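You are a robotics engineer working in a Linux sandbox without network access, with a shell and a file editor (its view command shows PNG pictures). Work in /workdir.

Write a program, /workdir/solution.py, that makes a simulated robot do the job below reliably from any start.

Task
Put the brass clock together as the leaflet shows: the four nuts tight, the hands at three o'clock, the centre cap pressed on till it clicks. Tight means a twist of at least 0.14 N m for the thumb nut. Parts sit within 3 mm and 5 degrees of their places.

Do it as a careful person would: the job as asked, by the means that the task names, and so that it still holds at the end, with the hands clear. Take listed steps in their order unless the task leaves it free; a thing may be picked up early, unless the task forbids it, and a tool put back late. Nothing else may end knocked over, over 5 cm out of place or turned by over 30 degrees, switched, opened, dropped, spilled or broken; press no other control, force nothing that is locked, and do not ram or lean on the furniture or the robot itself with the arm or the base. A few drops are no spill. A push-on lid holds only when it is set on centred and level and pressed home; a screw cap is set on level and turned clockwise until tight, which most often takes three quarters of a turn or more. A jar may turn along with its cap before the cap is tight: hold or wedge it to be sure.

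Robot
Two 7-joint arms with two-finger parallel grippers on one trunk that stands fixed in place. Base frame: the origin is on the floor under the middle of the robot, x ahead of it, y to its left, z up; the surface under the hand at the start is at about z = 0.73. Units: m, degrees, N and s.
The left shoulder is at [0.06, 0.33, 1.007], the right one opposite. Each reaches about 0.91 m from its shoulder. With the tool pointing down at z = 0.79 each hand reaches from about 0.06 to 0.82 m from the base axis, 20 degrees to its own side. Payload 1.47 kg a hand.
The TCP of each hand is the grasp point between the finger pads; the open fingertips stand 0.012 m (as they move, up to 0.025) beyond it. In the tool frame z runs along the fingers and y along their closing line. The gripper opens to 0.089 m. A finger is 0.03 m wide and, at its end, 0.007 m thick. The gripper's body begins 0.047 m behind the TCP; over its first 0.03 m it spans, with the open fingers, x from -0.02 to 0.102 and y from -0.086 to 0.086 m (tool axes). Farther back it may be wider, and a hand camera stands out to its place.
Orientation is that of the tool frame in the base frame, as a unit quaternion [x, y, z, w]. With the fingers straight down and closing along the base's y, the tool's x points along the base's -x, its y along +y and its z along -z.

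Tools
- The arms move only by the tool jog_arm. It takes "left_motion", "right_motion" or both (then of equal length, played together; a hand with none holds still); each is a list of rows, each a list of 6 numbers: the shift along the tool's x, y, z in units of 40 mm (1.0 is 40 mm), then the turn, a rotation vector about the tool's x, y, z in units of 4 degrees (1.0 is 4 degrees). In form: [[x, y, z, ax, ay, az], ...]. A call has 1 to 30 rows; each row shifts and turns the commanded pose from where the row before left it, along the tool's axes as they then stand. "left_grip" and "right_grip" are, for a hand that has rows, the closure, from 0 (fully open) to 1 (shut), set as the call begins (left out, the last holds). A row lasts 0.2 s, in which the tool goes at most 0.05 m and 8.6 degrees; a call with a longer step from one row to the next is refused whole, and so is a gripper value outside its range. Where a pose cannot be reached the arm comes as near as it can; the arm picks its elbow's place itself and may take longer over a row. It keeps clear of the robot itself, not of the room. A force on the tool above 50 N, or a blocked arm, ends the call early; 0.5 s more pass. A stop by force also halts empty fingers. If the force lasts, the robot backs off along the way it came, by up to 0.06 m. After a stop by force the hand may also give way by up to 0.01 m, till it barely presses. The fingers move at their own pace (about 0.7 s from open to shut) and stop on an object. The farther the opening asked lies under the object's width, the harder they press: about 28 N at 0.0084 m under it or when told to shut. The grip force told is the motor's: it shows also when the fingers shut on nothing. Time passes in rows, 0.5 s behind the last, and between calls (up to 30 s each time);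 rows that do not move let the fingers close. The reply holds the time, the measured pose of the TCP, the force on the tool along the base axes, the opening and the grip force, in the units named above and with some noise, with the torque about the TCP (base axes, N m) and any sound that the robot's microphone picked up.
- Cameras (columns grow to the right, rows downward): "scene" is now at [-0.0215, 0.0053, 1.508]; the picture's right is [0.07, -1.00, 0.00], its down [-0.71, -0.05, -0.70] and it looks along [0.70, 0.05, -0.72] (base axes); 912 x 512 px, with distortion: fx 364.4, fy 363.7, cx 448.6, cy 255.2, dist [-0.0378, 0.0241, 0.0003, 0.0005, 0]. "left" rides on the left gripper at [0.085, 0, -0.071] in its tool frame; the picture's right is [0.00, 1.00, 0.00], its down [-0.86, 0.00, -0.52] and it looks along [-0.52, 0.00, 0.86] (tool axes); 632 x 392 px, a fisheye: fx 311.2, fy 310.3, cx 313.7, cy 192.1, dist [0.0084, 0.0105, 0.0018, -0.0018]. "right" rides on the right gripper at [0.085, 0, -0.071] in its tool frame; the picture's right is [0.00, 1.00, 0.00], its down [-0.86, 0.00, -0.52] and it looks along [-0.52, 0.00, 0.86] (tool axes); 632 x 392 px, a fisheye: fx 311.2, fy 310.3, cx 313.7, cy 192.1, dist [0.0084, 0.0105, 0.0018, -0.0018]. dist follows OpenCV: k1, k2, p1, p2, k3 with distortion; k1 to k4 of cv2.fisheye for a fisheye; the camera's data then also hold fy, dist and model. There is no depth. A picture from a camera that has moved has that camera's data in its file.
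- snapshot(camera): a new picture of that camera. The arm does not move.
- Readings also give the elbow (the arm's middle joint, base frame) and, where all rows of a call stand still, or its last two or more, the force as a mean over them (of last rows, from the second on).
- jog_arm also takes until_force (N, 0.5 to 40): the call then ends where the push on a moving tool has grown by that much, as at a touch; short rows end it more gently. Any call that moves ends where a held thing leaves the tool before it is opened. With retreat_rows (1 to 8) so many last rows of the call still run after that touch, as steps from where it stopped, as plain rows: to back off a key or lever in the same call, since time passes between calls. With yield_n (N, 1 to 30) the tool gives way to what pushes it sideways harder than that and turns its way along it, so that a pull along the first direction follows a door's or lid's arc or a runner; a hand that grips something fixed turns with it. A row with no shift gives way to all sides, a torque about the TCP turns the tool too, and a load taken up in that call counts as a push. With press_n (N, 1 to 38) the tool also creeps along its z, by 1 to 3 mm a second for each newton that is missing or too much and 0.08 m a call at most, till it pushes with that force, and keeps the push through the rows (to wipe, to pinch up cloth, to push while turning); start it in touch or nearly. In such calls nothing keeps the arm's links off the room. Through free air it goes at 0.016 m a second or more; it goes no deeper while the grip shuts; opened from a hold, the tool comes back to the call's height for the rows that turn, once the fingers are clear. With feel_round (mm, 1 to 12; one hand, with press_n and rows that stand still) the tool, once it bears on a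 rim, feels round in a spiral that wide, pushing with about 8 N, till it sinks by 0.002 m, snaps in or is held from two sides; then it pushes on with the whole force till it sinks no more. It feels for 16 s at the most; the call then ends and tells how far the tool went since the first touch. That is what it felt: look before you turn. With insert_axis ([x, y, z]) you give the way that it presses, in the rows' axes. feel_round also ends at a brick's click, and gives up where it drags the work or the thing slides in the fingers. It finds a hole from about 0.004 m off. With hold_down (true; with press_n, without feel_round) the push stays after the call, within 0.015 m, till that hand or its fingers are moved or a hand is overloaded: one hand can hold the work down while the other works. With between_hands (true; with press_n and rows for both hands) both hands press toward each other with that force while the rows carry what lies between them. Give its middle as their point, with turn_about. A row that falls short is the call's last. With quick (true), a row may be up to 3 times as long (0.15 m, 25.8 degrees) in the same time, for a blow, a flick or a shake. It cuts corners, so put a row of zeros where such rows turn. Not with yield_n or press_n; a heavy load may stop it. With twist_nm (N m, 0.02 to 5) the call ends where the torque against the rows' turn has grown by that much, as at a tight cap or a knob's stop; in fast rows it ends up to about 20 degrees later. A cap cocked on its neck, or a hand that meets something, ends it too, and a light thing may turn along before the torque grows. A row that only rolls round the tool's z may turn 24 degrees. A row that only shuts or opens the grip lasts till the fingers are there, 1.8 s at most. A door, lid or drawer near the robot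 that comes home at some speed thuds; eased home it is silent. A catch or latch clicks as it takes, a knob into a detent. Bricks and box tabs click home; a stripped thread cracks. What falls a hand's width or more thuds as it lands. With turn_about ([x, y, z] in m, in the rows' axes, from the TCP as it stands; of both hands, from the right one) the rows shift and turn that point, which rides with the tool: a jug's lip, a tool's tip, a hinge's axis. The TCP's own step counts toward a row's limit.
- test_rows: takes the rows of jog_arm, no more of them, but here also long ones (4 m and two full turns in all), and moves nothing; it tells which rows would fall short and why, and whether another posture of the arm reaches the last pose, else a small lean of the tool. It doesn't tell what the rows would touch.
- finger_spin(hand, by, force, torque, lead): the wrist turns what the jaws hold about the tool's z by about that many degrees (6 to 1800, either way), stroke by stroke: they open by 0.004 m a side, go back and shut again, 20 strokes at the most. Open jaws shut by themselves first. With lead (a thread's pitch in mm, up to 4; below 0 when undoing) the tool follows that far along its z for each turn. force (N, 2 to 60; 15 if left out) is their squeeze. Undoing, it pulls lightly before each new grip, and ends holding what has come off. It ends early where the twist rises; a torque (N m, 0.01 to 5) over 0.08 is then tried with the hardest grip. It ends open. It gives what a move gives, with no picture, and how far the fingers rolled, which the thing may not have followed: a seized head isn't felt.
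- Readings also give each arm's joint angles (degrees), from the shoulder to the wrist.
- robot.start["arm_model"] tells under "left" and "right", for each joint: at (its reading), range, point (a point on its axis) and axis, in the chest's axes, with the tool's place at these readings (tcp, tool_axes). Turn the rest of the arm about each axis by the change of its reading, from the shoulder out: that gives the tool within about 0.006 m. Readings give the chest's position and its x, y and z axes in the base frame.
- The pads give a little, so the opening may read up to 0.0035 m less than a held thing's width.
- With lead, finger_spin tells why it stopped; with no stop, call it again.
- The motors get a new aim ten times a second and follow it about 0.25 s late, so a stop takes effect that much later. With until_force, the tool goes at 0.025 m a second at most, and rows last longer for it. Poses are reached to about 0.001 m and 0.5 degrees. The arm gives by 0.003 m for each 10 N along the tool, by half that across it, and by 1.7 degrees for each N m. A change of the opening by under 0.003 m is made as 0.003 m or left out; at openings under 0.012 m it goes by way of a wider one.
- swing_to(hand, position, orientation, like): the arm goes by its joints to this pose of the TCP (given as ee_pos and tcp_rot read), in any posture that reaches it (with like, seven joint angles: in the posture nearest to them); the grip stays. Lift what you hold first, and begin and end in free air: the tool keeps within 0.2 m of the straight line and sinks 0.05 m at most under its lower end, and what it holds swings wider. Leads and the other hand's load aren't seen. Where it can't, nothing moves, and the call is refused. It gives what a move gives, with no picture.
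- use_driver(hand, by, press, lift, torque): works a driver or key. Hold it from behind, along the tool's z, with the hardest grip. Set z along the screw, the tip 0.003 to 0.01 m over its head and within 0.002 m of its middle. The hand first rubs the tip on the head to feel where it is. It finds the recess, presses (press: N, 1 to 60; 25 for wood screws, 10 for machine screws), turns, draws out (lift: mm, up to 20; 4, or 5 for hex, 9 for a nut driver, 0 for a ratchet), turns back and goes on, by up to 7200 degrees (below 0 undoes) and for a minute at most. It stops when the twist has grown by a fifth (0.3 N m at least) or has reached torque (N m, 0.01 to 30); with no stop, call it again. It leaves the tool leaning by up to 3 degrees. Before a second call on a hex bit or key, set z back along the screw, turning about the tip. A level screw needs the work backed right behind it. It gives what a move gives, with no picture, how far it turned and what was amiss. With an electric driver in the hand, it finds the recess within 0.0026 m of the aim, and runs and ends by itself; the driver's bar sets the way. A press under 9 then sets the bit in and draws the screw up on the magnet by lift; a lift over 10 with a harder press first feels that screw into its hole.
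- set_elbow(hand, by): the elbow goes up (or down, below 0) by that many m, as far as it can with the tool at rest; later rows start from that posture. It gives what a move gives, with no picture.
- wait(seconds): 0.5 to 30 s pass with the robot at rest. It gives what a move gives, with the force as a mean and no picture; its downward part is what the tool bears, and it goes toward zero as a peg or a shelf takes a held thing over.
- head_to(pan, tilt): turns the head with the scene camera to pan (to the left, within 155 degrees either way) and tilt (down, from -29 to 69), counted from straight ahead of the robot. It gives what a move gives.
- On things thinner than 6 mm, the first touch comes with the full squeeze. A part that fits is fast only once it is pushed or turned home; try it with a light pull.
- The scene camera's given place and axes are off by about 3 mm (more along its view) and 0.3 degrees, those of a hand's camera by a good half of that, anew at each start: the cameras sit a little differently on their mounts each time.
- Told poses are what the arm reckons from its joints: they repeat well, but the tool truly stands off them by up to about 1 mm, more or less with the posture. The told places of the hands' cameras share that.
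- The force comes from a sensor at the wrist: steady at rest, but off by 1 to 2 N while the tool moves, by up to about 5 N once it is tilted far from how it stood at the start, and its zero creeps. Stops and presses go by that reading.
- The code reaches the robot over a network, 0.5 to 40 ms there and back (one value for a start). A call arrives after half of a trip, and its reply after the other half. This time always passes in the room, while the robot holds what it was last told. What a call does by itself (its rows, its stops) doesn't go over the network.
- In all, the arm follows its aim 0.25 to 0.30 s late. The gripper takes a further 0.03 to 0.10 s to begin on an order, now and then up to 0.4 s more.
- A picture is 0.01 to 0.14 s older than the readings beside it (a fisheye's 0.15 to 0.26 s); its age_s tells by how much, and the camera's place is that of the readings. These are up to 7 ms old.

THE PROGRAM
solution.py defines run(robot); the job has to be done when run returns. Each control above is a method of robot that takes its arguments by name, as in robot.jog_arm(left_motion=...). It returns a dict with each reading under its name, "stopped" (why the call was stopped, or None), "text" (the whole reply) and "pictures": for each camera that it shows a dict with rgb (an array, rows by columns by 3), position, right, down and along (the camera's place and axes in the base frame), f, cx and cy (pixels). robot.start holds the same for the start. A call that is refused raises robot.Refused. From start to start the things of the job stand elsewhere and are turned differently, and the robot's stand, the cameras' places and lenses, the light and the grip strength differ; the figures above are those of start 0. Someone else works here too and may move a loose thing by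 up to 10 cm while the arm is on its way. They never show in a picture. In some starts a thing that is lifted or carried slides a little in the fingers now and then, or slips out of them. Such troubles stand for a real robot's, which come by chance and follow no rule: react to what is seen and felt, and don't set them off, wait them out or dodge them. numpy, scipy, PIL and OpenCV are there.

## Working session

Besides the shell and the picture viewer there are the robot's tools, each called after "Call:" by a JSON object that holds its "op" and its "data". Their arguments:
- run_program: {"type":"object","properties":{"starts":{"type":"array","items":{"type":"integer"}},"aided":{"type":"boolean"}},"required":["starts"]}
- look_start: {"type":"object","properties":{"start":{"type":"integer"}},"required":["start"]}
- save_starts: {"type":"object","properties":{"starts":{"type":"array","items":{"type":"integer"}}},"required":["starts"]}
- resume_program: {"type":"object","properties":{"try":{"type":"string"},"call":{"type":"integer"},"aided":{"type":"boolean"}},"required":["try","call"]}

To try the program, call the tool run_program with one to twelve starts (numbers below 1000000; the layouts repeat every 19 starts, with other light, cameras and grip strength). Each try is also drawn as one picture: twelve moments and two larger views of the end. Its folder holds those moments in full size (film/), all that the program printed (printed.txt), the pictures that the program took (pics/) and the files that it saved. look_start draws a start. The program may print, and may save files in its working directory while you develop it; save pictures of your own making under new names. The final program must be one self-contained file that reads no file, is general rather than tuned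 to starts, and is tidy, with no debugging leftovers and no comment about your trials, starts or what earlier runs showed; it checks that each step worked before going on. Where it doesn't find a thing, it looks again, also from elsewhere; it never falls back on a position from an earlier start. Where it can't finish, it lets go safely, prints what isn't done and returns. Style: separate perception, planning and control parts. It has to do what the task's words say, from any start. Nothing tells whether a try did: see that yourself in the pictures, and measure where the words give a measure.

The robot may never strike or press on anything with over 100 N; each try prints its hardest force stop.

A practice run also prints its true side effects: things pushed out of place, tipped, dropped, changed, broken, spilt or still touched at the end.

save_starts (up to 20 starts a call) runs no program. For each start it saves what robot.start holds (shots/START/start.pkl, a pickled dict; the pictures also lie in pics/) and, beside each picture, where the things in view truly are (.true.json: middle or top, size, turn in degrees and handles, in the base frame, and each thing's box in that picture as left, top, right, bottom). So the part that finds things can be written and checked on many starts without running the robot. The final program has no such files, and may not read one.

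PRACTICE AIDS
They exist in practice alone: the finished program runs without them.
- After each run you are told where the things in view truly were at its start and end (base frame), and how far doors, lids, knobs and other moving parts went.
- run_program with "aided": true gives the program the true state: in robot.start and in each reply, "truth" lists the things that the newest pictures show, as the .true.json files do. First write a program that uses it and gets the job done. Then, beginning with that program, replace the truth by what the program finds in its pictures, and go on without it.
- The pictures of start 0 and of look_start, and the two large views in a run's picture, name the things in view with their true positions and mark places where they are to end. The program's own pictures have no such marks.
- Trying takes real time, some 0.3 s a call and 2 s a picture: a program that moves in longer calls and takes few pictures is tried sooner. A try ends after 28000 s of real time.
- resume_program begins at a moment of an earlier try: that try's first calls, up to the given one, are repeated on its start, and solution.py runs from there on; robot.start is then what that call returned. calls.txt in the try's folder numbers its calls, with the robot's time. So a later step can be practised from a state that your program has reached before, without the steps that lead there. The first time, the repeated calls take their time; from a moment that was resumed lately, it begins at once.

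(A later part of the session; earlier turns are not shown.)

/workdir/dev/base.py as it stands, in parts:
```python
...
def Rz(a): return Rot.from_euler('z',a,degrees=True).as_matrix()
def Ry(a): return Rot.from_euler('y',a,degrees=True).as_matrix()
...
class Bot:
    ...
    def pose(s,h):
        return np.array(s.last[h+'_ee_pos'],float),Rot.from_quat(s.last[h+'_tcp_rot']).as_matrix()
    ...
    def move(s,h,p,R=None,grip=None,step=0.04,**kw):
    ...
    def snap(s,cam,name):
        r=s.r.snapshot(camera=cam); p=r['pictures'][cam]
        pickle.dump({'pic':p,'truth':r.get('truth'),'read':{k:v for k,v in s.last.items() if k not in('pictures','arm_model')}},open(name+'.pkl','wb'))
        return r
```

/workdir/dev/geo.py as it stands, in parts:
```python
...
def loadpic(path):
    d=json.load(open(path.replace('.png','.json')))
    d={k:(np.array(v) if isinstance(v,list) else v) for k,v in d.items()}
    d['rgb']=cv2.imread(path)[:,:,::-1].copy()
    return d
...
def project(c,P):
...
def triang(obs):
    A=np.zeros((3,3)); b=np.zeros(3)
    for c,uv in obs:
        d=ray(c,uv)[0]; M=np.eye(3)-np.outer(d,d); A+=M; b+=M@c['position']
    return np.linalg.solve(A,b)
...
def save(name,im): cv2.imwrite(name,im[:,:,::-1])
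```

View /workdir/pics/a.png

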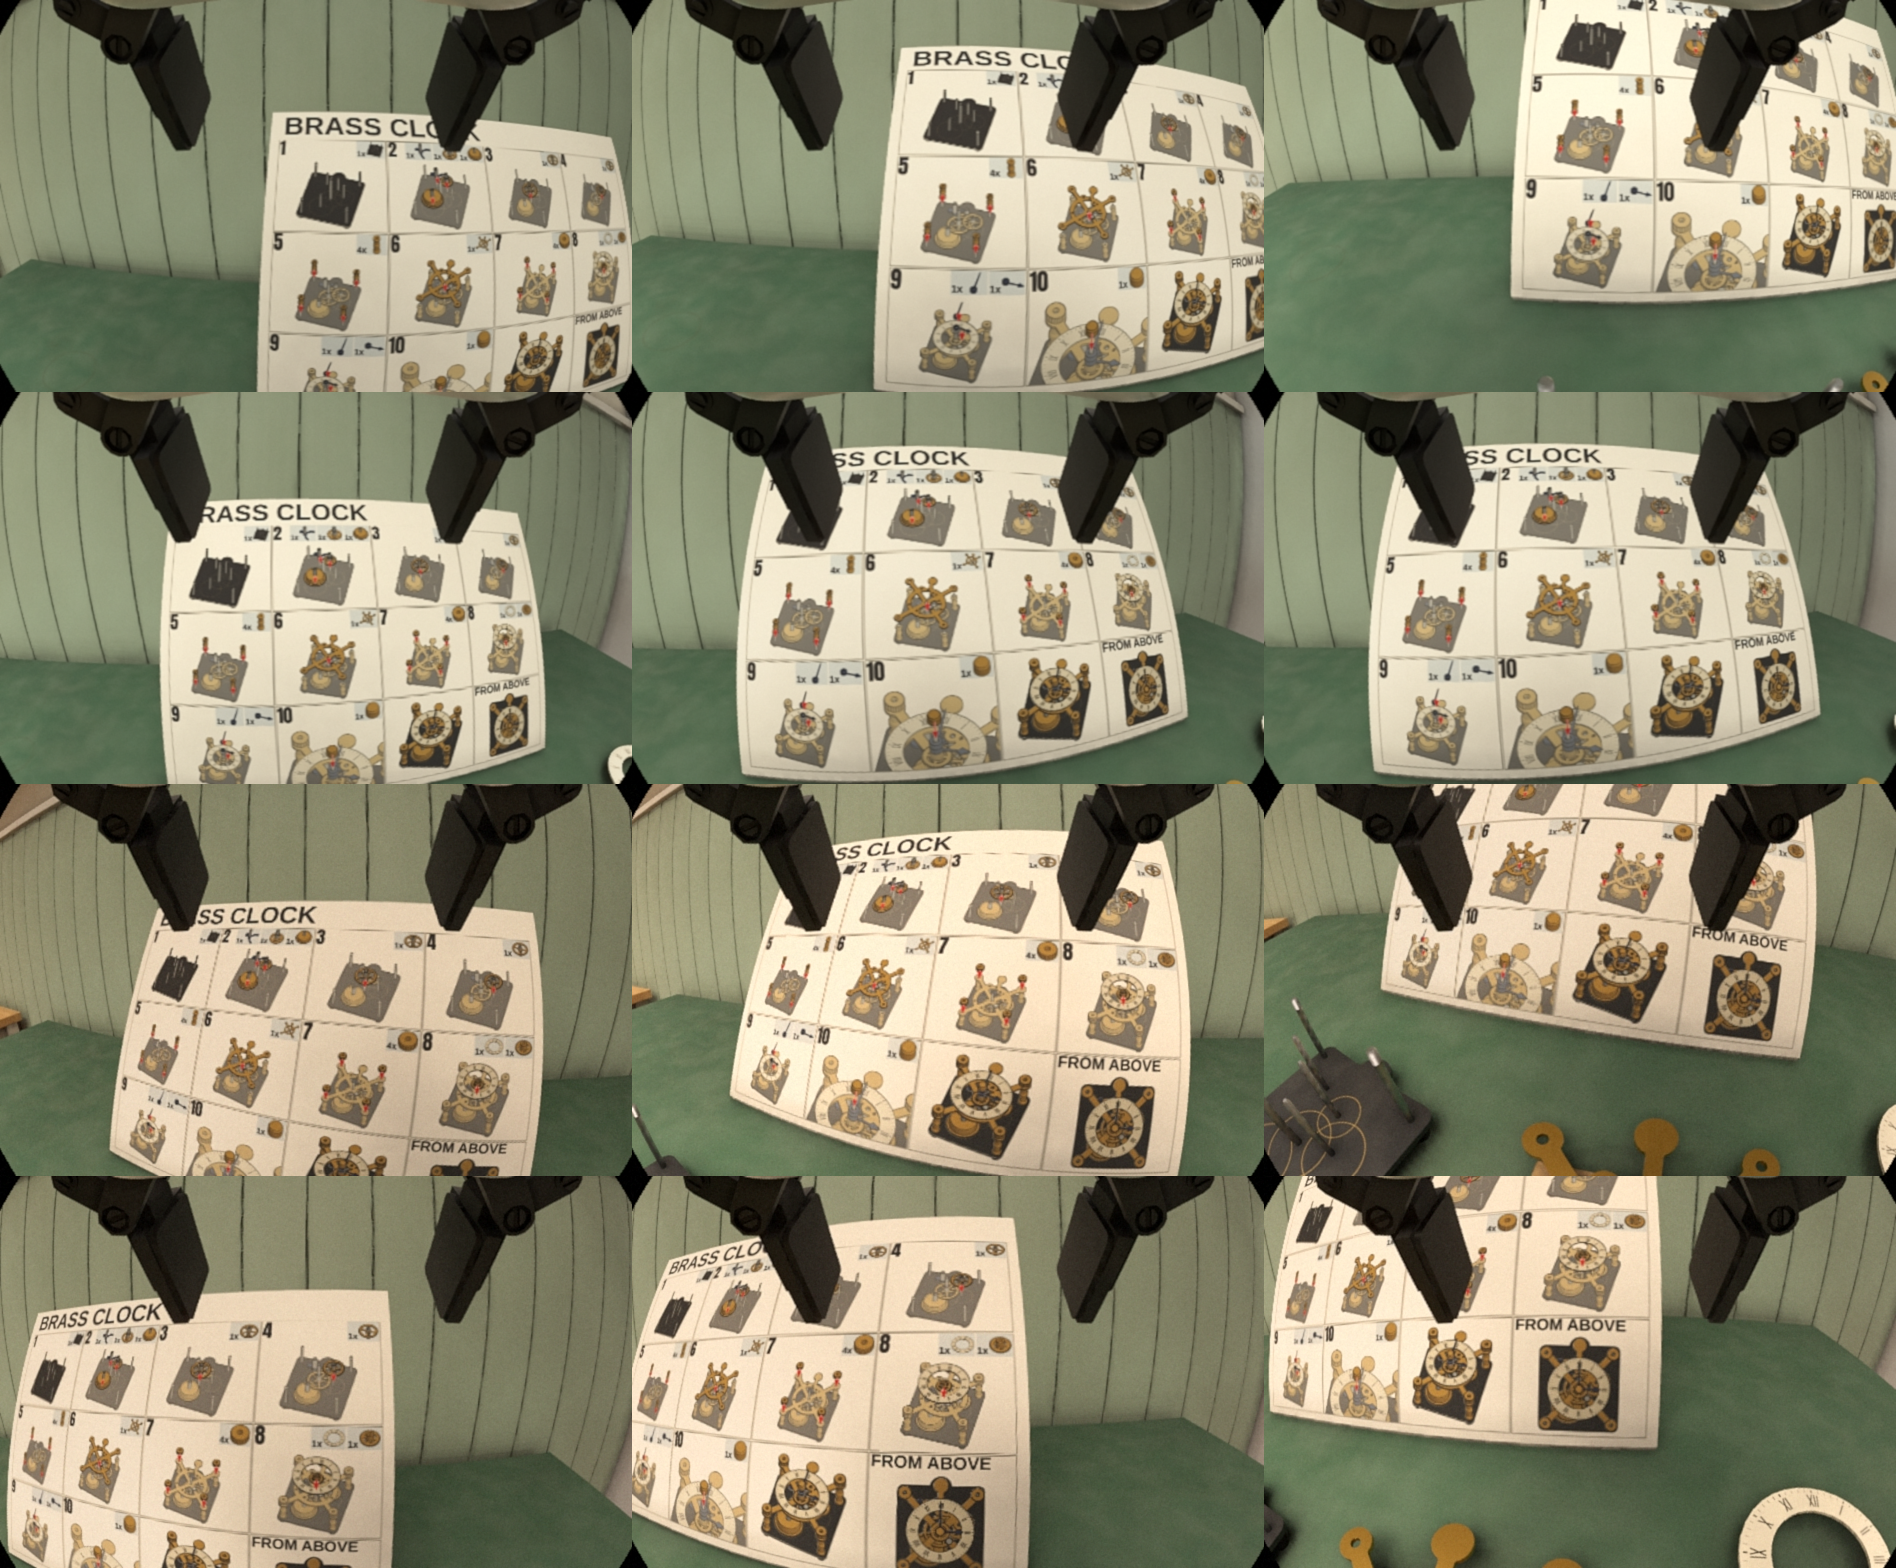

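```bash
cd /workdir; cat > dev/leaf.py <<'EOF'
import sys; sys.path.insert(0,'dev')
from geo import *
import glob
fs=sorted(glob.glob('runs/002_start3/pics/0*_*t.png'))[2:]
cs=[loadpic(f) for f in fs]
def px(i,x,y): return (cs[i],[631-(x-(i%3)*632),391-(y-(i//3)*392)])
TL=triang([px(0,273,112),px(1,901,46),px(9,38,1312)])
TR=triang([px(0,613,138),px(6,533,913),px(9,388,1291),px(10,1014,1218)])
BL=triang([px(2,1511,297),px(6,110,1150),px(8,1382,988)])
BR=triang([px(3,545,748),px(8,1801,1057),px(11,1657,1446)])
print(TL,TR,BL,BR)
W,H=1800,1350
u,v=np.meshgrid(np.linspace(0,1,W),np.linspace(0,1,H))
P=(TL*((1-u)*(1-v))[...,None]+TR*(u*(1-v))[...,None]+BL*((1-u)*v)[...,None]+BR*(u*v)[...,None])
ims=[]
for c in cs:
    uv=project(c,P).astype(np.float32); ims.append(cv2.remap(c['rgb'],uv[...,0],uv[...,1],cv2.INTER_LANCZOS4))
best=[[0,4,6,9],[1,4,7,10],[2,4,8,11]]
out=np.zeros_like(ims[0])
ys=[0,int(H*.385),int(H*.685),H]
for r in range(3):
    for k in range(4):
        out[ys[r]:ys[r+1],k*W//4:(k+1)*W//4]=ims[best[r][k]][ys[r]:ys[r+1],k*W//4:(k+1)*W//4]
out=cv2.addWeighted(out,1.8,cv2.GaussianBlur(out,(0,0),4),-0.8,0)
save('pics/a.png',out)
EOF
python3 dev/leaf.py
```

```text
[1.08122598 0.14592046 0.99768882] [ 1.05604909 -0.26811928  0.99653195] [0.93777512 0.15527981 0.73389652] [ 0.91468722 -0.26733762  0.73618564]
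```

View /workdir/pics/a.png

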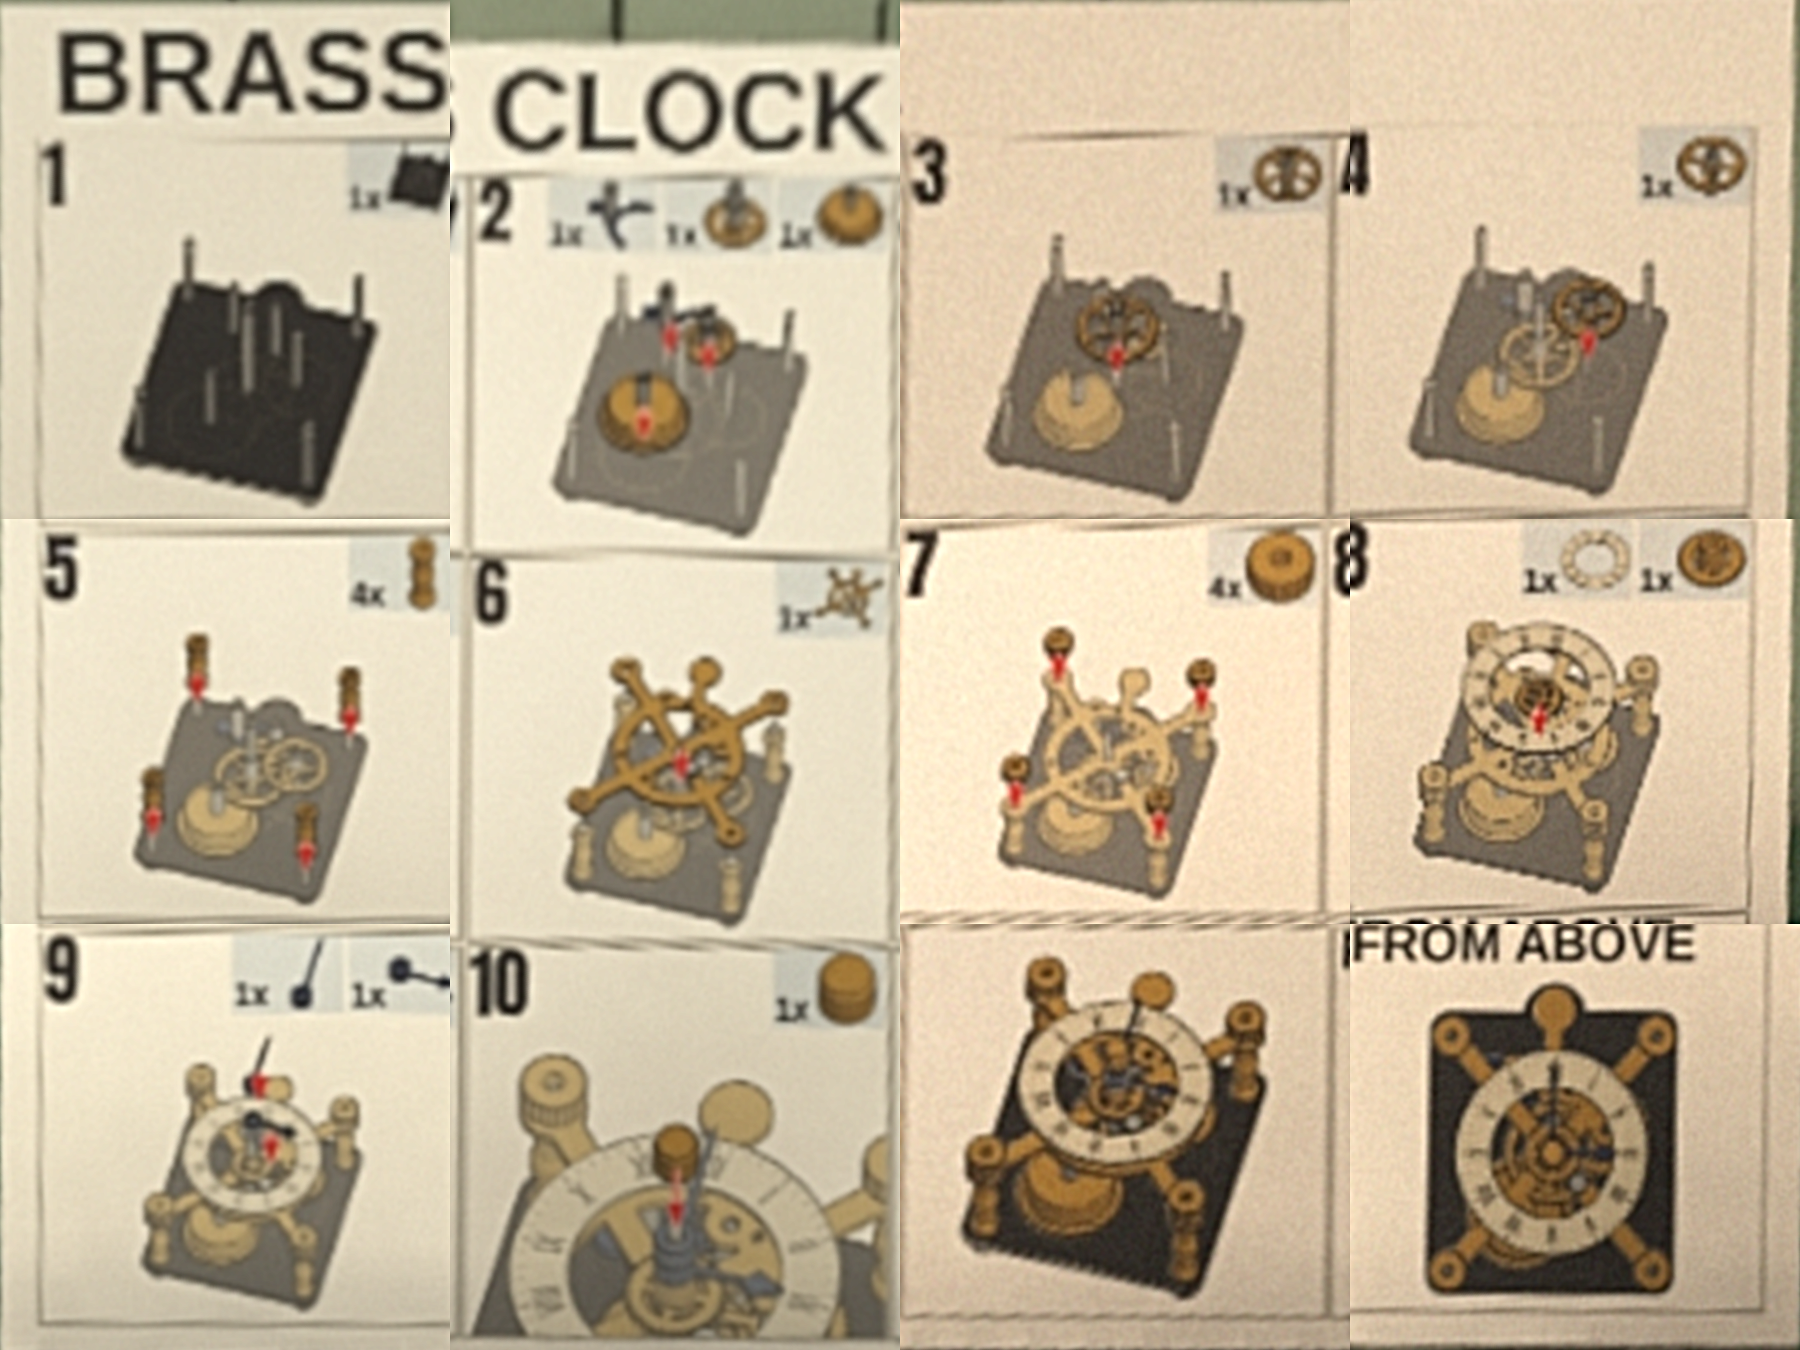

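```bash
cd /workdir; cat >> dev/base.py <<'EOF'
def toolR(yaw,tilt=0.0):
    """camera side of the tool points to azimuth yaw; fingers lean that way by tilt"""
    return Rz(yaw)@Ry(-tilt)@np.diag([1.,-1,-1])
SH={'left':np.array([0.06,0.33,1.007]),'right':np.array([0.06,-0.33,1.007])}
def azim(h,p):
    d=np.array(p)[:2]-SH[h][:2]; return np.degrees(np.arctan2(d[1],d[0]))
def swing(b,h,p,R,like=None):
    kw={} if like is None else {'like':[float(x) for x in like]}
    b.last=b.r.swing_to(hand=h,position=[float(x) for x in p],orientation=[float(x) for x in Rot.from_matrix(R).as_quat()],**kw)
    p1,R1=b.pose(h)
    print(h,'swing t=%.1f'%b.last['time_s'],np.round((p1-p)*1000,1),b.last[h+'_joint angles'],b.last['stopped'])
def campose(target,d,yaw,tilt,off=-5):
    """tool pose with the target at distance d, off degrees under the camera's axis"""
    R=toolR(yaw,tilt); a=np.radians(31.2+off)
    v=np.array([-np.sin(a),0,np.cos(a)])*d+[0.085,0,-0.071]
    return np.array(target)-R@v,R
def truth(robot):
    T={}
    for t in robot.start['truth']: T.setdefault(t['name'],[]).append(t)
    return T
EOF
cat > dev/e2.py <<'EOF'
def run(robot):
    b=Bot(robot); T=truth(robot); print(robot.start['truth'][0])
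    C=lambda n,i=0:np.array(T[n][i]['centre'])
    swing(b,'left',[0.5,0.3,1.0],toolR(0,20),[0,0,0,100,0,60,0])
    swing(b,'right',[0.5,-0.3,1.0],toolR(0,20),[0,0,0,100,0,60,0])
    def views(h,name,c,d,lst):
        az=azim(h,c)
        for i,(dy,tilt) in enumerate(lst):
            p,R=campose(c,d,az+dy,tilt)
            p0,R0=b.pose(h)
            if p0[2]<0.9 and i==0: b.move(h,[p0[0],p0[1],0.92])
            if i==0: b.move(h,[p[0],p[1],max(p[2],0.92)],R)
            b.move(h,p,R); robot.wait(seconds=0.5); b.snap(h,'%s_%d'%(name,i))
    std=[(0,31),(0,0),(50,5),(-50,5),(0,60)]
    views('left','hourw',C('hour wheel'),0.15,std+[(0,-15)])
    views('left','esc',C('escape wheel'),0.16,std+[(0,-15)])
    views('left','anchor',C('clock anchor'),0.16,std+[(0,-15)])
    views('left','barrel',C('spring barrel'),0.16,std)
    views('left','large',C('large clock wheel'),0.16,std)
    views('left','medium',C('medium clock wheel'),0.16,std)
    views('left','back',C('clock back plate'),0.21,std+[(0,80),(40,60),(-40,60)])
    views('left','cap',[0.6,0.02,0.74],0.16,std)
    b.move('left',[0.6,0.1,0.95]); b.move('left',[0.5,0.35,1.0],toolR(0,20))
    views('right','nut',C('thumb nut')+[0.02,-0.02,0.01],0.165,std+[(0,-15)])
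    views('right','hands',C('hour hand')+[0,-0.02,0],0.15,std+[(0,-15)])
    views('right','dial',C('clock dial'),0.16,std+[(0,75)])
    views('right','front',C('clock front plate'),0.18,[(0,31),(0,45),(30,40),(-30,40),(0,70)])
    b.move('right',[0.6,-0.3,0.95])
EOF
cat dev/base.py dev/e2.py > solution.py
```

```text
(no output)
```

Call:
{"op": "run_program", "data": {"starts": [9], "aided": true}}

```text
start 9: the program ran to its end; ended at 283 s after 234 calls; force stops 0; side effects: none; picture: runs/003_start9/film.png
truly, at the start (base frame, m): clock back plate middle [0.701, 0.041, 0.783], turned -94.0 degrees; spring barrel middle [0.667, 0.406, 0.767], turned -83.0 degrees; escape wheel middle [0.587, 0.305, 0.767], turned -83.0 degrees; clock anchor middle [0.575, 0.391, 0.767], turned -83.0 degrees; large clock wheel middle [0.679, 0.312, 0.767], turned -83.0 degrees; medium clock wheel middle [0.69, 0.228, 0.767], turned -83.0 degrees; hour wheel middle [0.597, 0.226, 0.752], turned -83.0 degrees; clock pillar middle [0.656, -0.098, 0.767], turned -87.0 degrees; clock pillar middle [0.658, -0.143, 0.767], turned -87.0 degrees; clock pillar middle [0.661, -0.188, 0.767], turned -87.0 degrees; clock pillar middle [0.663, -0.233, 0.767], turned -87.0 degrees; hour hand middle [0.646, -0.283, 0.748], turned -87.0 degrees; minute hand middle [0.654, -0.323, 0.748], turned -87.0 degrees; clock front plate middle [0.819, -0.139, 0.752], turned -86.0 degrees; clock dial middle [0.772, -0.312, 0.739], turned -97.0 degrees; thumb nut middle [0.598, -0.101, 0.75], turned -87.0 degrees
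truly, at the end (base frame, m): clock back plate middle [0.701, 0.041, 0.783], turned -94.0 degrees; spring barrel middle [0.667, 0.406, 0.767], turned -83.0 degrees; escape wheel middle [0.587, 0.305, 0.767], turned -83.0 degrees; clock anchor middle [0.575, 0.391, 0.767], turned -83.0 degrees; large clock wheel middle [0.679, 0.312, 0.767], turned -83.0 degrees; medium clock wheel middle [0.69, 0.228, 0.767], turned -83.0 degrees; hour wheel middle [0.597, 0.226, 0.752], turned -83.0 degrees; clock pillar middle [0.643, -0.115, 0.767], turned -90.0 degrees; clock pillar middle [0.643, -0.16, 0.767], turned -92.0 degrees; clock pillar middle [0.642, -0.205, 0.767], turned -77.0 degrees; clock pillar middle [0.642, -0.25, 0.767], turned -91.0 degrees; hour hand middle [0.623, -0.298, 0.748], turned -89.0 degrees; minute hand middle [0.629, -0.339, 0.748], turned -89.0 degrees; clock front plate middle [0.819, -0.139, 0.752], turned -86.0 degrees; clock dial middle [0.772, -0.312, 0.739], turned -97.0 degrees; thumb nut middle [0.585, -0.114, 0.75], turned -90.0 degrees
0.089 q [-26.5, 49.1, 51.3, 66.3, -32.7, 94.7, 17.1]
right t=244.4 to [ 0.7223 -0.3133  0.92  ] err mm [-0.1  0.4 -0.2] deg [-0.   0.4 -0.1] F [0.8, -1.4, 1.0] w 0.089 q [-45.2, 35.0, 52.9, 104.1, -53.1, 30.1, 35.0]
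right t=245.8 to [ 0.7223 -0.3133  0.7938] err mm [ 0.3 -0.1 -0. ] deg [ 0.1  0.1 -0.1] F [0.6, -1.5, 0.6] w 0.089 q [-33.8, 45.4, 36.1, 102.7, -71.6, 18.1, 50.9]
right t=248.4 to [ 0.7576 -0.3124  0.8116] err mm [ 0.1 -0.5  0.5] deg [ 0.1 -0.3 -0.1] F [0.4, -0.9, -0.1] w 0.089 q [-18.8, 65.1, 44.1, 53.6, -41.1, 73.8, 15.4]
right t=251.6 to [ 0.7591 -0.3281  0.81  ] err mm [-0.3  1.2 -0.3] deg [-0.   0.3  0.3] F [-0.1, -0.8, -0.4] w 0.089 q [-26.8, 66.5, 52.8, 59.1, -46.4, 70.4, -34.3]
right t=256.1 to [ 0.7583 -0.2965  0.81  ] err mm [ 0.4 -0.7 -0.5] deg [-0.2 -0.2 -0.1] F [-0.4, -0.7, 0.1] w 0.089 q [-15.4, 60.2, 36.6, 60.3, -38.9, 67.0, 68.8]
right t=259.9 to [ 0.702  -0.3138  0.7628] err mm [ 5.7  0.4 11.6] deg [ 1.4  0.  -0.7] F [5.1, -2.4, 14.1] w 0.089 q [-32.1, 44.2, 34.0, 110.1, -169.7, 28.7, 149.0]
right t=261.9 to [ 0.6982 -0.3139  0.7439] err mm [ 9.3  0.8 31.2] deg [ 3.6 10.6 -0.2] F [7.5, -3.9, 30.2] w 0.089 q [-55.4, 63.4, 57.1, 113.4, -171.8, 37.3, 125.2]
right t=264.2 to [ 0.7075 -0.3131  0.92  ] err mm [-12.2   9.  -23.2] deg [-3.9 -0.6  0.9] F [1.3, -2.3, 1.3] w 0.089 q [-62.0, 44.8, 66.9, 119.7, -155.0, 31.2, 119.1]
right t=265.9 to [ 0.7692 -0.1515  0.92  ] err mm [0.7 0.  0.3] deg [-0.1 -0.   0.1] F [0.9, -1.8, 0.4] w 0.089 q [-26.4, 51.6, 57.8, 83.8, -62.9, 42.2, 33.6]
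right t=267.2 to [ 0.7692 -0.1515  0.8267] err mm [0.5 0.6 0.7] deg [-0.1 -0.2 -0.3] F [0.9, -1.5, -0.1] w 0.089 q [-23.1, 58.2, 50.4, 84.8, -72.0, 34.0, 41.2]
right t=269.2 to [ 0.7531 -0.1556  0.8121] err mm [ 0.3 -0.9  0.3] deg [ 0.3  0.  -0.2] F [1.4, -1.8, 0.6] w 0.089 q [-22.7, 53.5, 40.1, 92.2, -106.0, 15.5, 77.5]
right t=271.7 to [ 0.7742 -0.1825  0.8178] err mm [ 0.4  0.9 -0.6] deg [ 0.  -0.2  0.4] F [1.7, -1.3, 0.3] w 0.089 q [-38.3, 72.1, 62.9, 86.5, -60.9, 25.8, -11.0]
right t=275.2 to [ 0.759  -0.1219  0.8178] err mm [-1.  -0.3  0.6] deg [ 0.1  0.1 -0.1] F [0.5, -1.5, 1.0] w 0.089 q [-2.9, 50.2, 31.8, 85.2, -83.4, 40.4, 91.9]
right t=279.6 to [ 0.7347 -0.1602  0.7778] err mm [ 2.1  6.  10. ] deg [-0.1  0.2 -0.3] F [3.8, 3.5, 12.3] w 0.089 q [52.9, 78.4, -55.0, 105.6, -4.0, -55.8, 58.8]
right t=282.7 to [ 0.6  -0.3   0.95] err mm [ -1.5  -6.7 -10.4] deg [-0.3 -0.4  0.2] F [1.9, -2.1, 0.6] w 0.089 q [55.9, 58.4, -78.1, 142.1, -31.1, -82.3, 58.9]
```

```bash
cd /workdir; cat >> dev/geo.py <<'EOF'
def pk(run,name):
    import glob
    d=glob.glob('/workdir/runs/%03d_*'%run)[0]
    return pickle.load(open(d+'/'+name+'.pkl','rb'))
def crop(c,P,half=60,k=4,flip=True):
    u,v=project(c,np.array(P,float)); u,v=int(round(u)),int(round(v))
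    im=cv2.copyMakeBorder(c['rgb'],400,400,400,400,cv2.BORDER_CONSTANT)[v+400-half:v+400+half,u+400-half:u+400+half]
    return cv2.resize(im,None,fx=k,fy=k,interpolation=cv2.INTER_CUBIC)
def grid(ims,n):
    h=max(i.shape[0] for i in ims); w=max(i.shape[1] for i in ims)
    W=np.zeros((h*((len(ims)+n-1)//n),w*n,3),np.uint8)
    for i,im in enumerate(ims):
        if im.ndim==2: im=np.dstack([im]*3)
        W[(i//n)*h:(i//n)*h+im.shape[0],(i%n)*w:(i%n)*w+im.shape[1]]=im
    return W
def gam(im,g=0.6): return (255*(im/255.)**g).astype(np.uint8)
EOF
cat > dev/v.py <<'EOF'
import sys; sys.path.insert(0,'dev')
from geo import *
print(pk(3,'back_0')['truth'])
ims=[]
for n,P in (('hourw',[0.597,0.226,0.752]),('esc',[0.587,0.305,0.767]),('anchor',[0.575,0.391,0.767]),('barrel',[0.667,0.406,0.767]),('large',[0.679,0.312,0.767]),('medium',[0.69,0.228,0.767])):
    for i in (0,1,2,4): ims.append(gam(crop(pk(3,'%s_%d'%(n,i))['pic'],P,70,3),0.8))
save('pics/a.png',grid(ims[:12],4)); save('pics/b.png',grid(ims[12:],4))
EOF
python3 dev/v.py | cut -c1-1500; grep -c . runs/003_start9/printed.txt;  awk '/err mm/' runs/003_start9/printed.txt | head -60 | cut -c1-130 | tail -25
```

```text
[{'name': 'clock back plate', 'centre': [0.701, 0.041, 0.783], 'size': [0.14, 0.165, 0.106], 'yaw': -94.0, 'tilt': 0, 'foot_top_z': [0.73, 0.836]}, {'name': 'spring barrel', 'centre': [0.667, 0.406, 0.767], 'size': [0.059, 0.059, 0.045], 'yaw': -83.0, 'tilt': 0, 'foot_top_z': [0.744, 0.789]}, {'name': 'escape wheel', 'centre': [0.587, 0.305, 0.767], 'size': [0.034, 0.034, 0.045], 'yaw': -83.0, 'tilt': 0, 'foot_top_z': [0.744, 0.789]}, {'name': 'clock anchor', 'centre': [0.575, 0.391, 0.767], 'size': [0.042, 0.043, 0.045], 'yaw': -83.0, 'tilt': 0, 'foot_top_z': [0.744, 0.789]}, {'name': 'large clock wheel',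 'centre': [0.679, 0.312, 0.767], 'size': [0.053, 0.053, 0.045], 'yaw': -83.0, 'tilt': 0, 'foot_top_z': [0.744, 0.789]}, {'name': 'medium clock wheel', 'centre': [0.69, 0.228, 0.767], 'size': [0.047, 0.047, 0.045], 'yaw': -83.0, 'tilt': 0, 'foot_top_z': [0.744, 0.789]}, {'name': 'hour wheel', 'centre': [0.597, 0.226, 0.752], 'size': [0.031, 0.031, 0.016], 'yaw': -83.0, 'tilt': 0, 'foot_top_z': [0.744, 0.76]}, {'name': 'clock pillar', 'centre': [0.656, -0.098, 0.767], 'size': [0.016, 0.016, 0.046], 'yaw': -87.0, 'tilt': 0, 'foot_top_z': [0.744, 0.79]}, {'name': 'clock pillar', 'centre': [0.658, -0.143, 0.767], 'size': [0.016, 0.016, 0.046], 'yaw': -87.0, 'tilt': 0, 'foot_top_z': [0.744, 0.79]}, {'name': 'clock pillar', 'centre': [0.661, -0.188, 0.767], 'size': [0.016, 0.016, 0.046], 'yaw': -87.0, 'tilt': 0, 'foot_top_z': [0.744, 0.79]}, {'name': 'clock pillar', 'centre': [0.6
97
left t=118.3 to [0.6662 0.3282 0.838 ] err mm [-0.5 -0.2 -0.2] deg [ 0.1  0.1 -0.2] F [0.1, 0.4, -0.2] w 0.089 q [37.9, 43.8, -50.
left t=122.0 to [0.609  0.314  0.7908] err mm [0.5 1.5 0.7] deg [-0.  -0.   0.1] F [0.2, 0.5, -0.2] w 0.089 q [54.3, 34.3, -49.1, 
left t=124.4 to [0.6095 0.3155 0.92  ] err mm [-0.3 -0.6  0.2] deg [-0.1  0.3 -0.1] F [0.5, 0.1, -0.6] w 0.089 q [80.5, 19.1, -76.
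left t=126.5 to [0.641  0.2359 0.92  ] err mm [ 0.1  1.  -0.3] deg [ 0.1 -0.4  0.2] F [0.3, 0.4, 0.0] w 0.089 q [74.7, 26.1, -66.7
left t=127.6 to [0.641  0.2359 0.8218] err mm [ 0.  -1.2 -0. ] deg [-0.2  0.1  0.1] F [0.4, 0.2, 0.0] w 0.089 q [58.1, 34.2, -45.9
left t=130.2 to [0.6758 0.2303 0.8396] err mm [-0.2 -0.3 -0.3] deg [0.4 0.1 0. ] F [0.2, -0.4, -0.1] w 0.089 q [46.2, 50.9, -53.4,
left t=133.5 to [0.6744 0.2145 0.838 ] err mm [-0.2  0.8  0.3] deg [-0.4  0.1 -0.3] F [0.2, 0.0, -0.1] w 0.089 q [55.4, 55.7, -63.
left t=138.0 to [0.6794 0.2457 0.838 ] err mm [-0.3 -0.5  0.8] deg [ 0.3 -0.2  0.1] F [0.4, 0.1, -0.1] w 0.089 q [40.2, 44.6, -44.
left t=142.0 to [0.6209 0.2392 0.7908] err mm [ 0.6  0.6 -0.6] deg [-0.2 -0.1 -0.1] F [0.6, 0.4, -0.3] w 0.089 q [54.7, 34.0, -43.
left t=144.3 to [0.6215 0.2398 0.92  ] err mm [-1.1 -0.2  0.5] deg [-0.   0.1 -0.2] F [0.4, 0.2, -0.3] w 0.089 q [77.3, 18.5, -66.
left t=146.5 to [0.6519 0.0631 0.92  ] err mm [ 1.3 -0.4 -0.5] deg [ 0.2 -0.2  0.5] F [-0.1, 0.0, 0.0] w 0.089 q [62.5, 26.8, -40.
left t=147.2 to [0.6519 0.0631 0.8876] err mm [0.1 0.1 0.6] deg [-0.   0.3 -0.4] F [0.1, 0.4, 0.0] w 0.089 q [58.2, 28.9, -35.0, 1
left t=150.1 to [0.708  0.0378 0.9004] err mm [-2.4  1.5 -1.9] deg [-0.1 -0.1 -0.1] F [0.0, 0.6, -0.4] w 0.089 q [33.4, 65.4, -34.
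left t=153.3 to [0.6987 0.0399 0.9006] err mm [ 2.  -1.   0.9] deg [-0.1 -0.1  0.3] F [0.1, -0.1, 0.1] w 0.089 q [44.1, 58.2, -42.
left t=157.8 to [0.7003 0.0435 0.9006] err mm [0.4 0.7 0.5] deg [ 0. -0.  0.] F [0.1, 0.2, -0.2] w 0.089 q [34.4, 53.3, -24.3, 52.
left t=161.7 to [0.6118 0.0812 0.8484] err mm [-0.2 -0.2  0.6] deg [ 0.2  0.3 -0.3] F [0.2, 0.4, -0.4] w 0.089 q [61.3, 26.7, -36.
left t=163.8 to [0.5968 0.088  0.811 ] err mm [ 6.9 -4.1 19.1] deg [ 3.9  8.8 -0.2] F [0.3, 0.4, -0.5] w 0.089 q [93.9, 57.3, -65.
left t=166.7 to [0.6068 0.0145 0.8484] err mm [ 1.3  0.9 -1. ] deg [ 0.3 -0.2  0.5] F [0.7, 0.2, -0.4] w 0.089 q [81.1, 66.7, -49.
left t=170.7 to [0.6585 0.1291 0.8484] err mm [-0.2 -0.5 -0.1] deg [-0.1  0.1 -0.1] F [-0.1, -0.1, -0.3] w 0.089 q [64.6, 69.0, -7
left t=172.7 to [0.6583 0.1286 0.92  ] err mm [-0.3 -0.2 -0.2] deg [0.1 0.4 0. ] F [0.0, 0.6, -0.2] w 0.089 q [67.5, 64.5, -84.2, 
left t=174.8 to [0.5569 0.0447 0.92  ] err mm [0.5 0.5 0.4] deg [-0.4 -0.5 -0.3] F [0.0, 0.3, 0.1] w 0.089 q [106.1, 75.0, -98.5, 
left t=176.1 to [0.5569 0.0447 0.7948] err mm [-0.3  0.8 -0.4] deg [0.  0.1 0.4] F [0.4, 0.4, -0.1] w 0.089 q [104.2, 82.3, -83.2,
left t=178.6 to [0.5875 0.0271 0.8126] err mm [-0.8 -0.6 -0.2] deg [ 0.3  0.3 -0.2] F [0.0, -0.1, 0.0] w 0.089 q [79.6, 79.1, -86.
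left t=181.8 to [0.5806 0.0129 0.811 ] err mm [ 0.4 -0.8 -0.6] deg [ 0.1 -0.3  0. ] F [0.2, 0.2, -0.1] w 0.089 q [85.3, 83.1, -89.
left t=186.3 to [0.5964 0.0403 0.811 ] err mm [-0.2  0.4  0.6] deg [-0.2  0.1 -0.2] F [0.1, 0.1, -0.1] w 0.089 q [78.7, 76.9, -85.
```

View /workdir/pics/a.png

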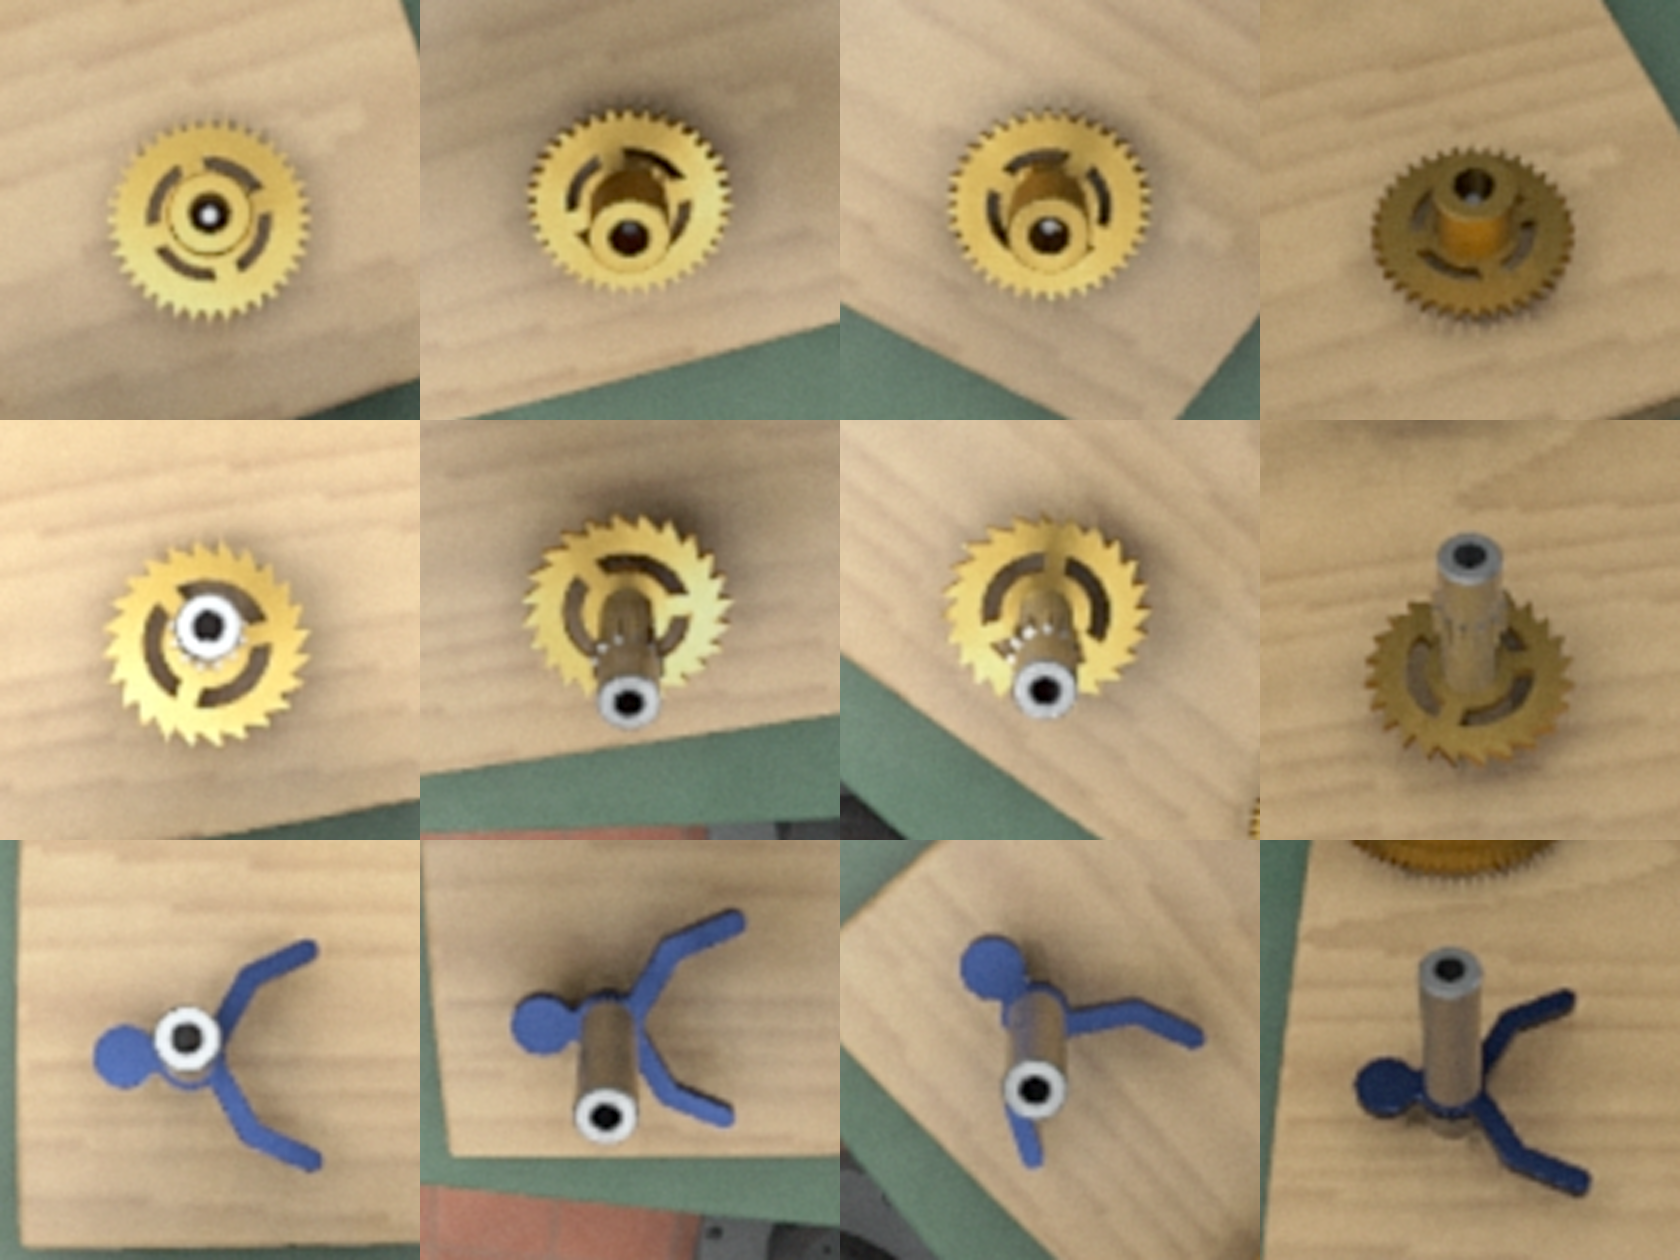

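View /workdir/pics/b.png

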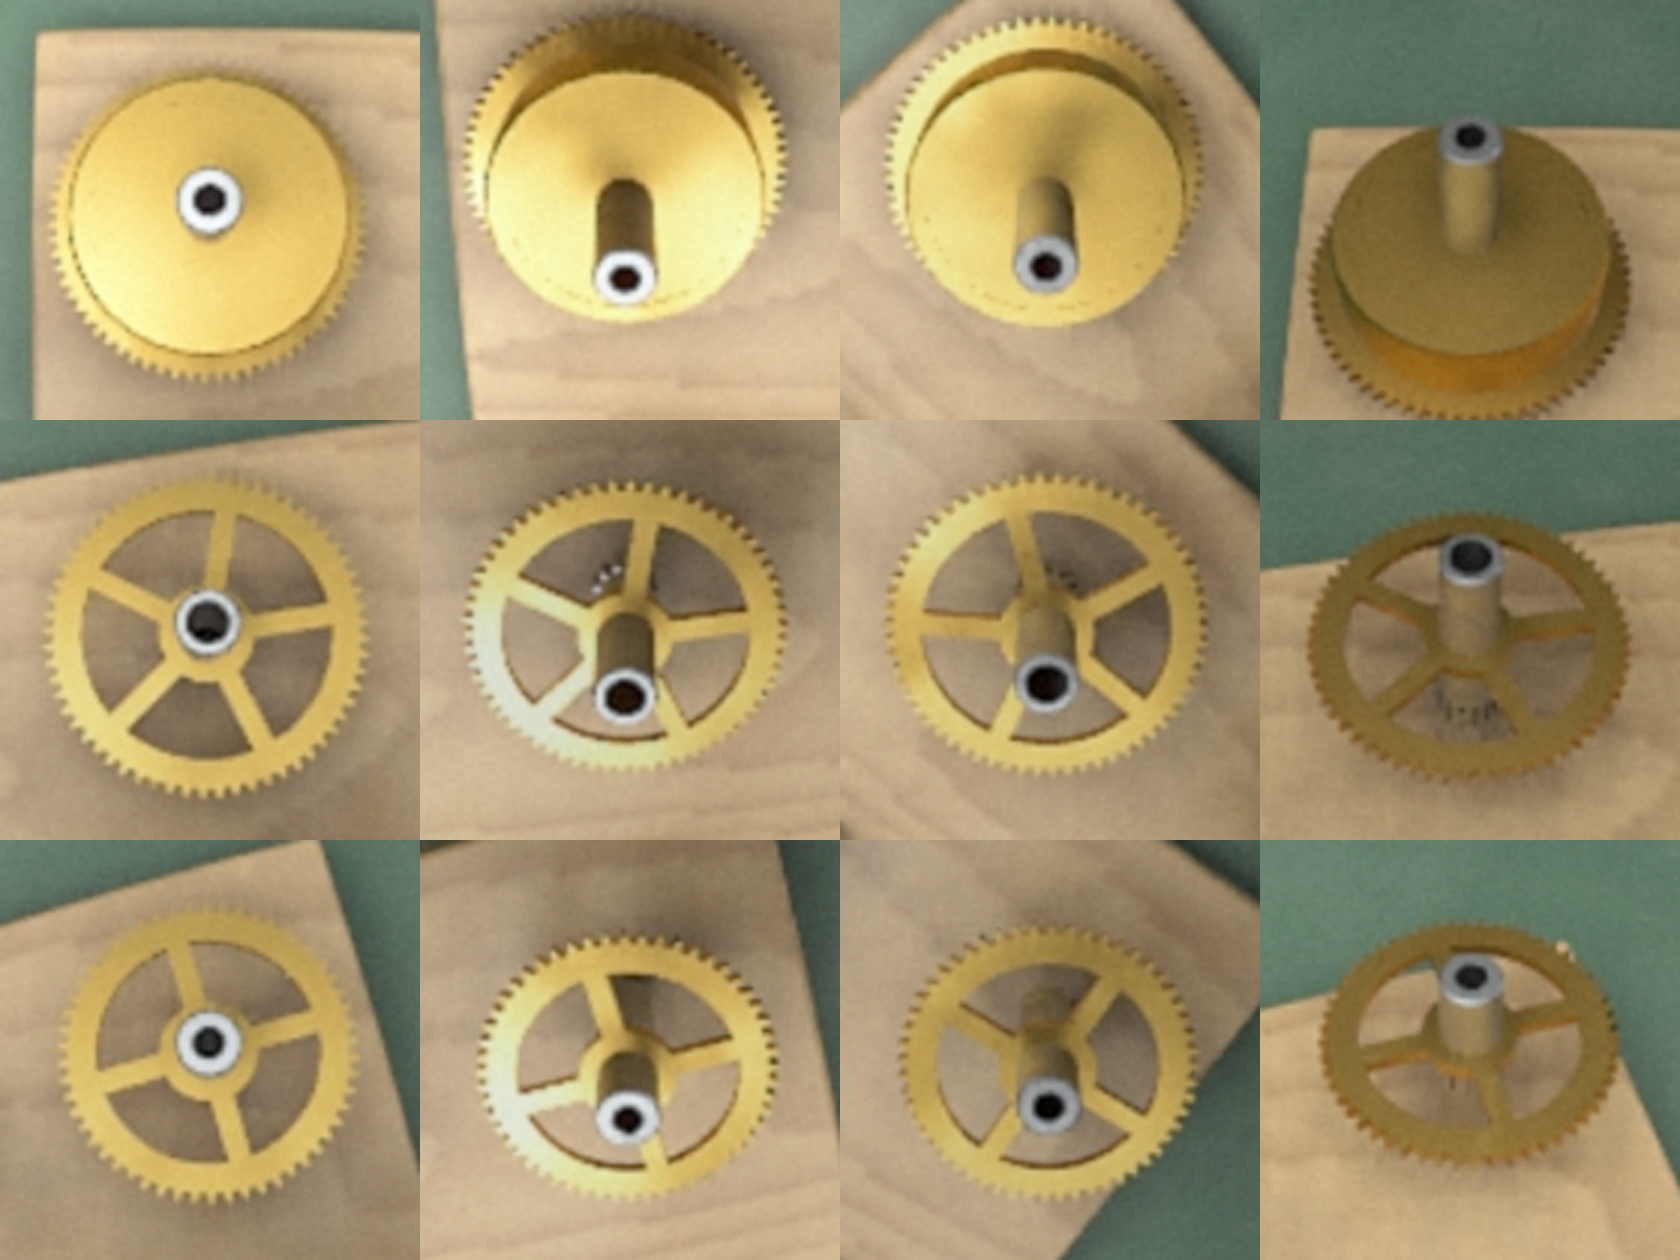

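```bash
cd /workdir; cat > dev/v.py <<'EOF'
import sys; sys.path.insert(0,'dev')
from geo import *
ims=[]
for i in (0,1,4,5,6,7): ims.append(gam(crop(pk(3,'back_%d'%i)['pic'],[0.701,0.041,0.765],150,2),0.6))
save('pics/a.png',grid(ims,3))
ims=[]
for n,P,h,L in (('nut',[0.625,-0.12,0.76],90,(0,1,4)),('hands',[0.645,-0.303,0.748],90,(0,1,5)),('dial',[0.772,-0.312,0.745],135,(0,1,4)),('front',[0.819,-0.139,0.752],180,(0,1,4))):
    for i in L: ims.append(gam(cv2.resize(crop(pk(3,'%s_%d'%(n,i))['pic'],P,h,3),(540,540),interpolation=cv2.INTER_AREA),0.8))
save('pics/b.png',grid(ims[:6],3)); save('pics/c.png',grid(ims[6:],3))
EOF
python3 dev/v.py
```

```text
(no output)
```

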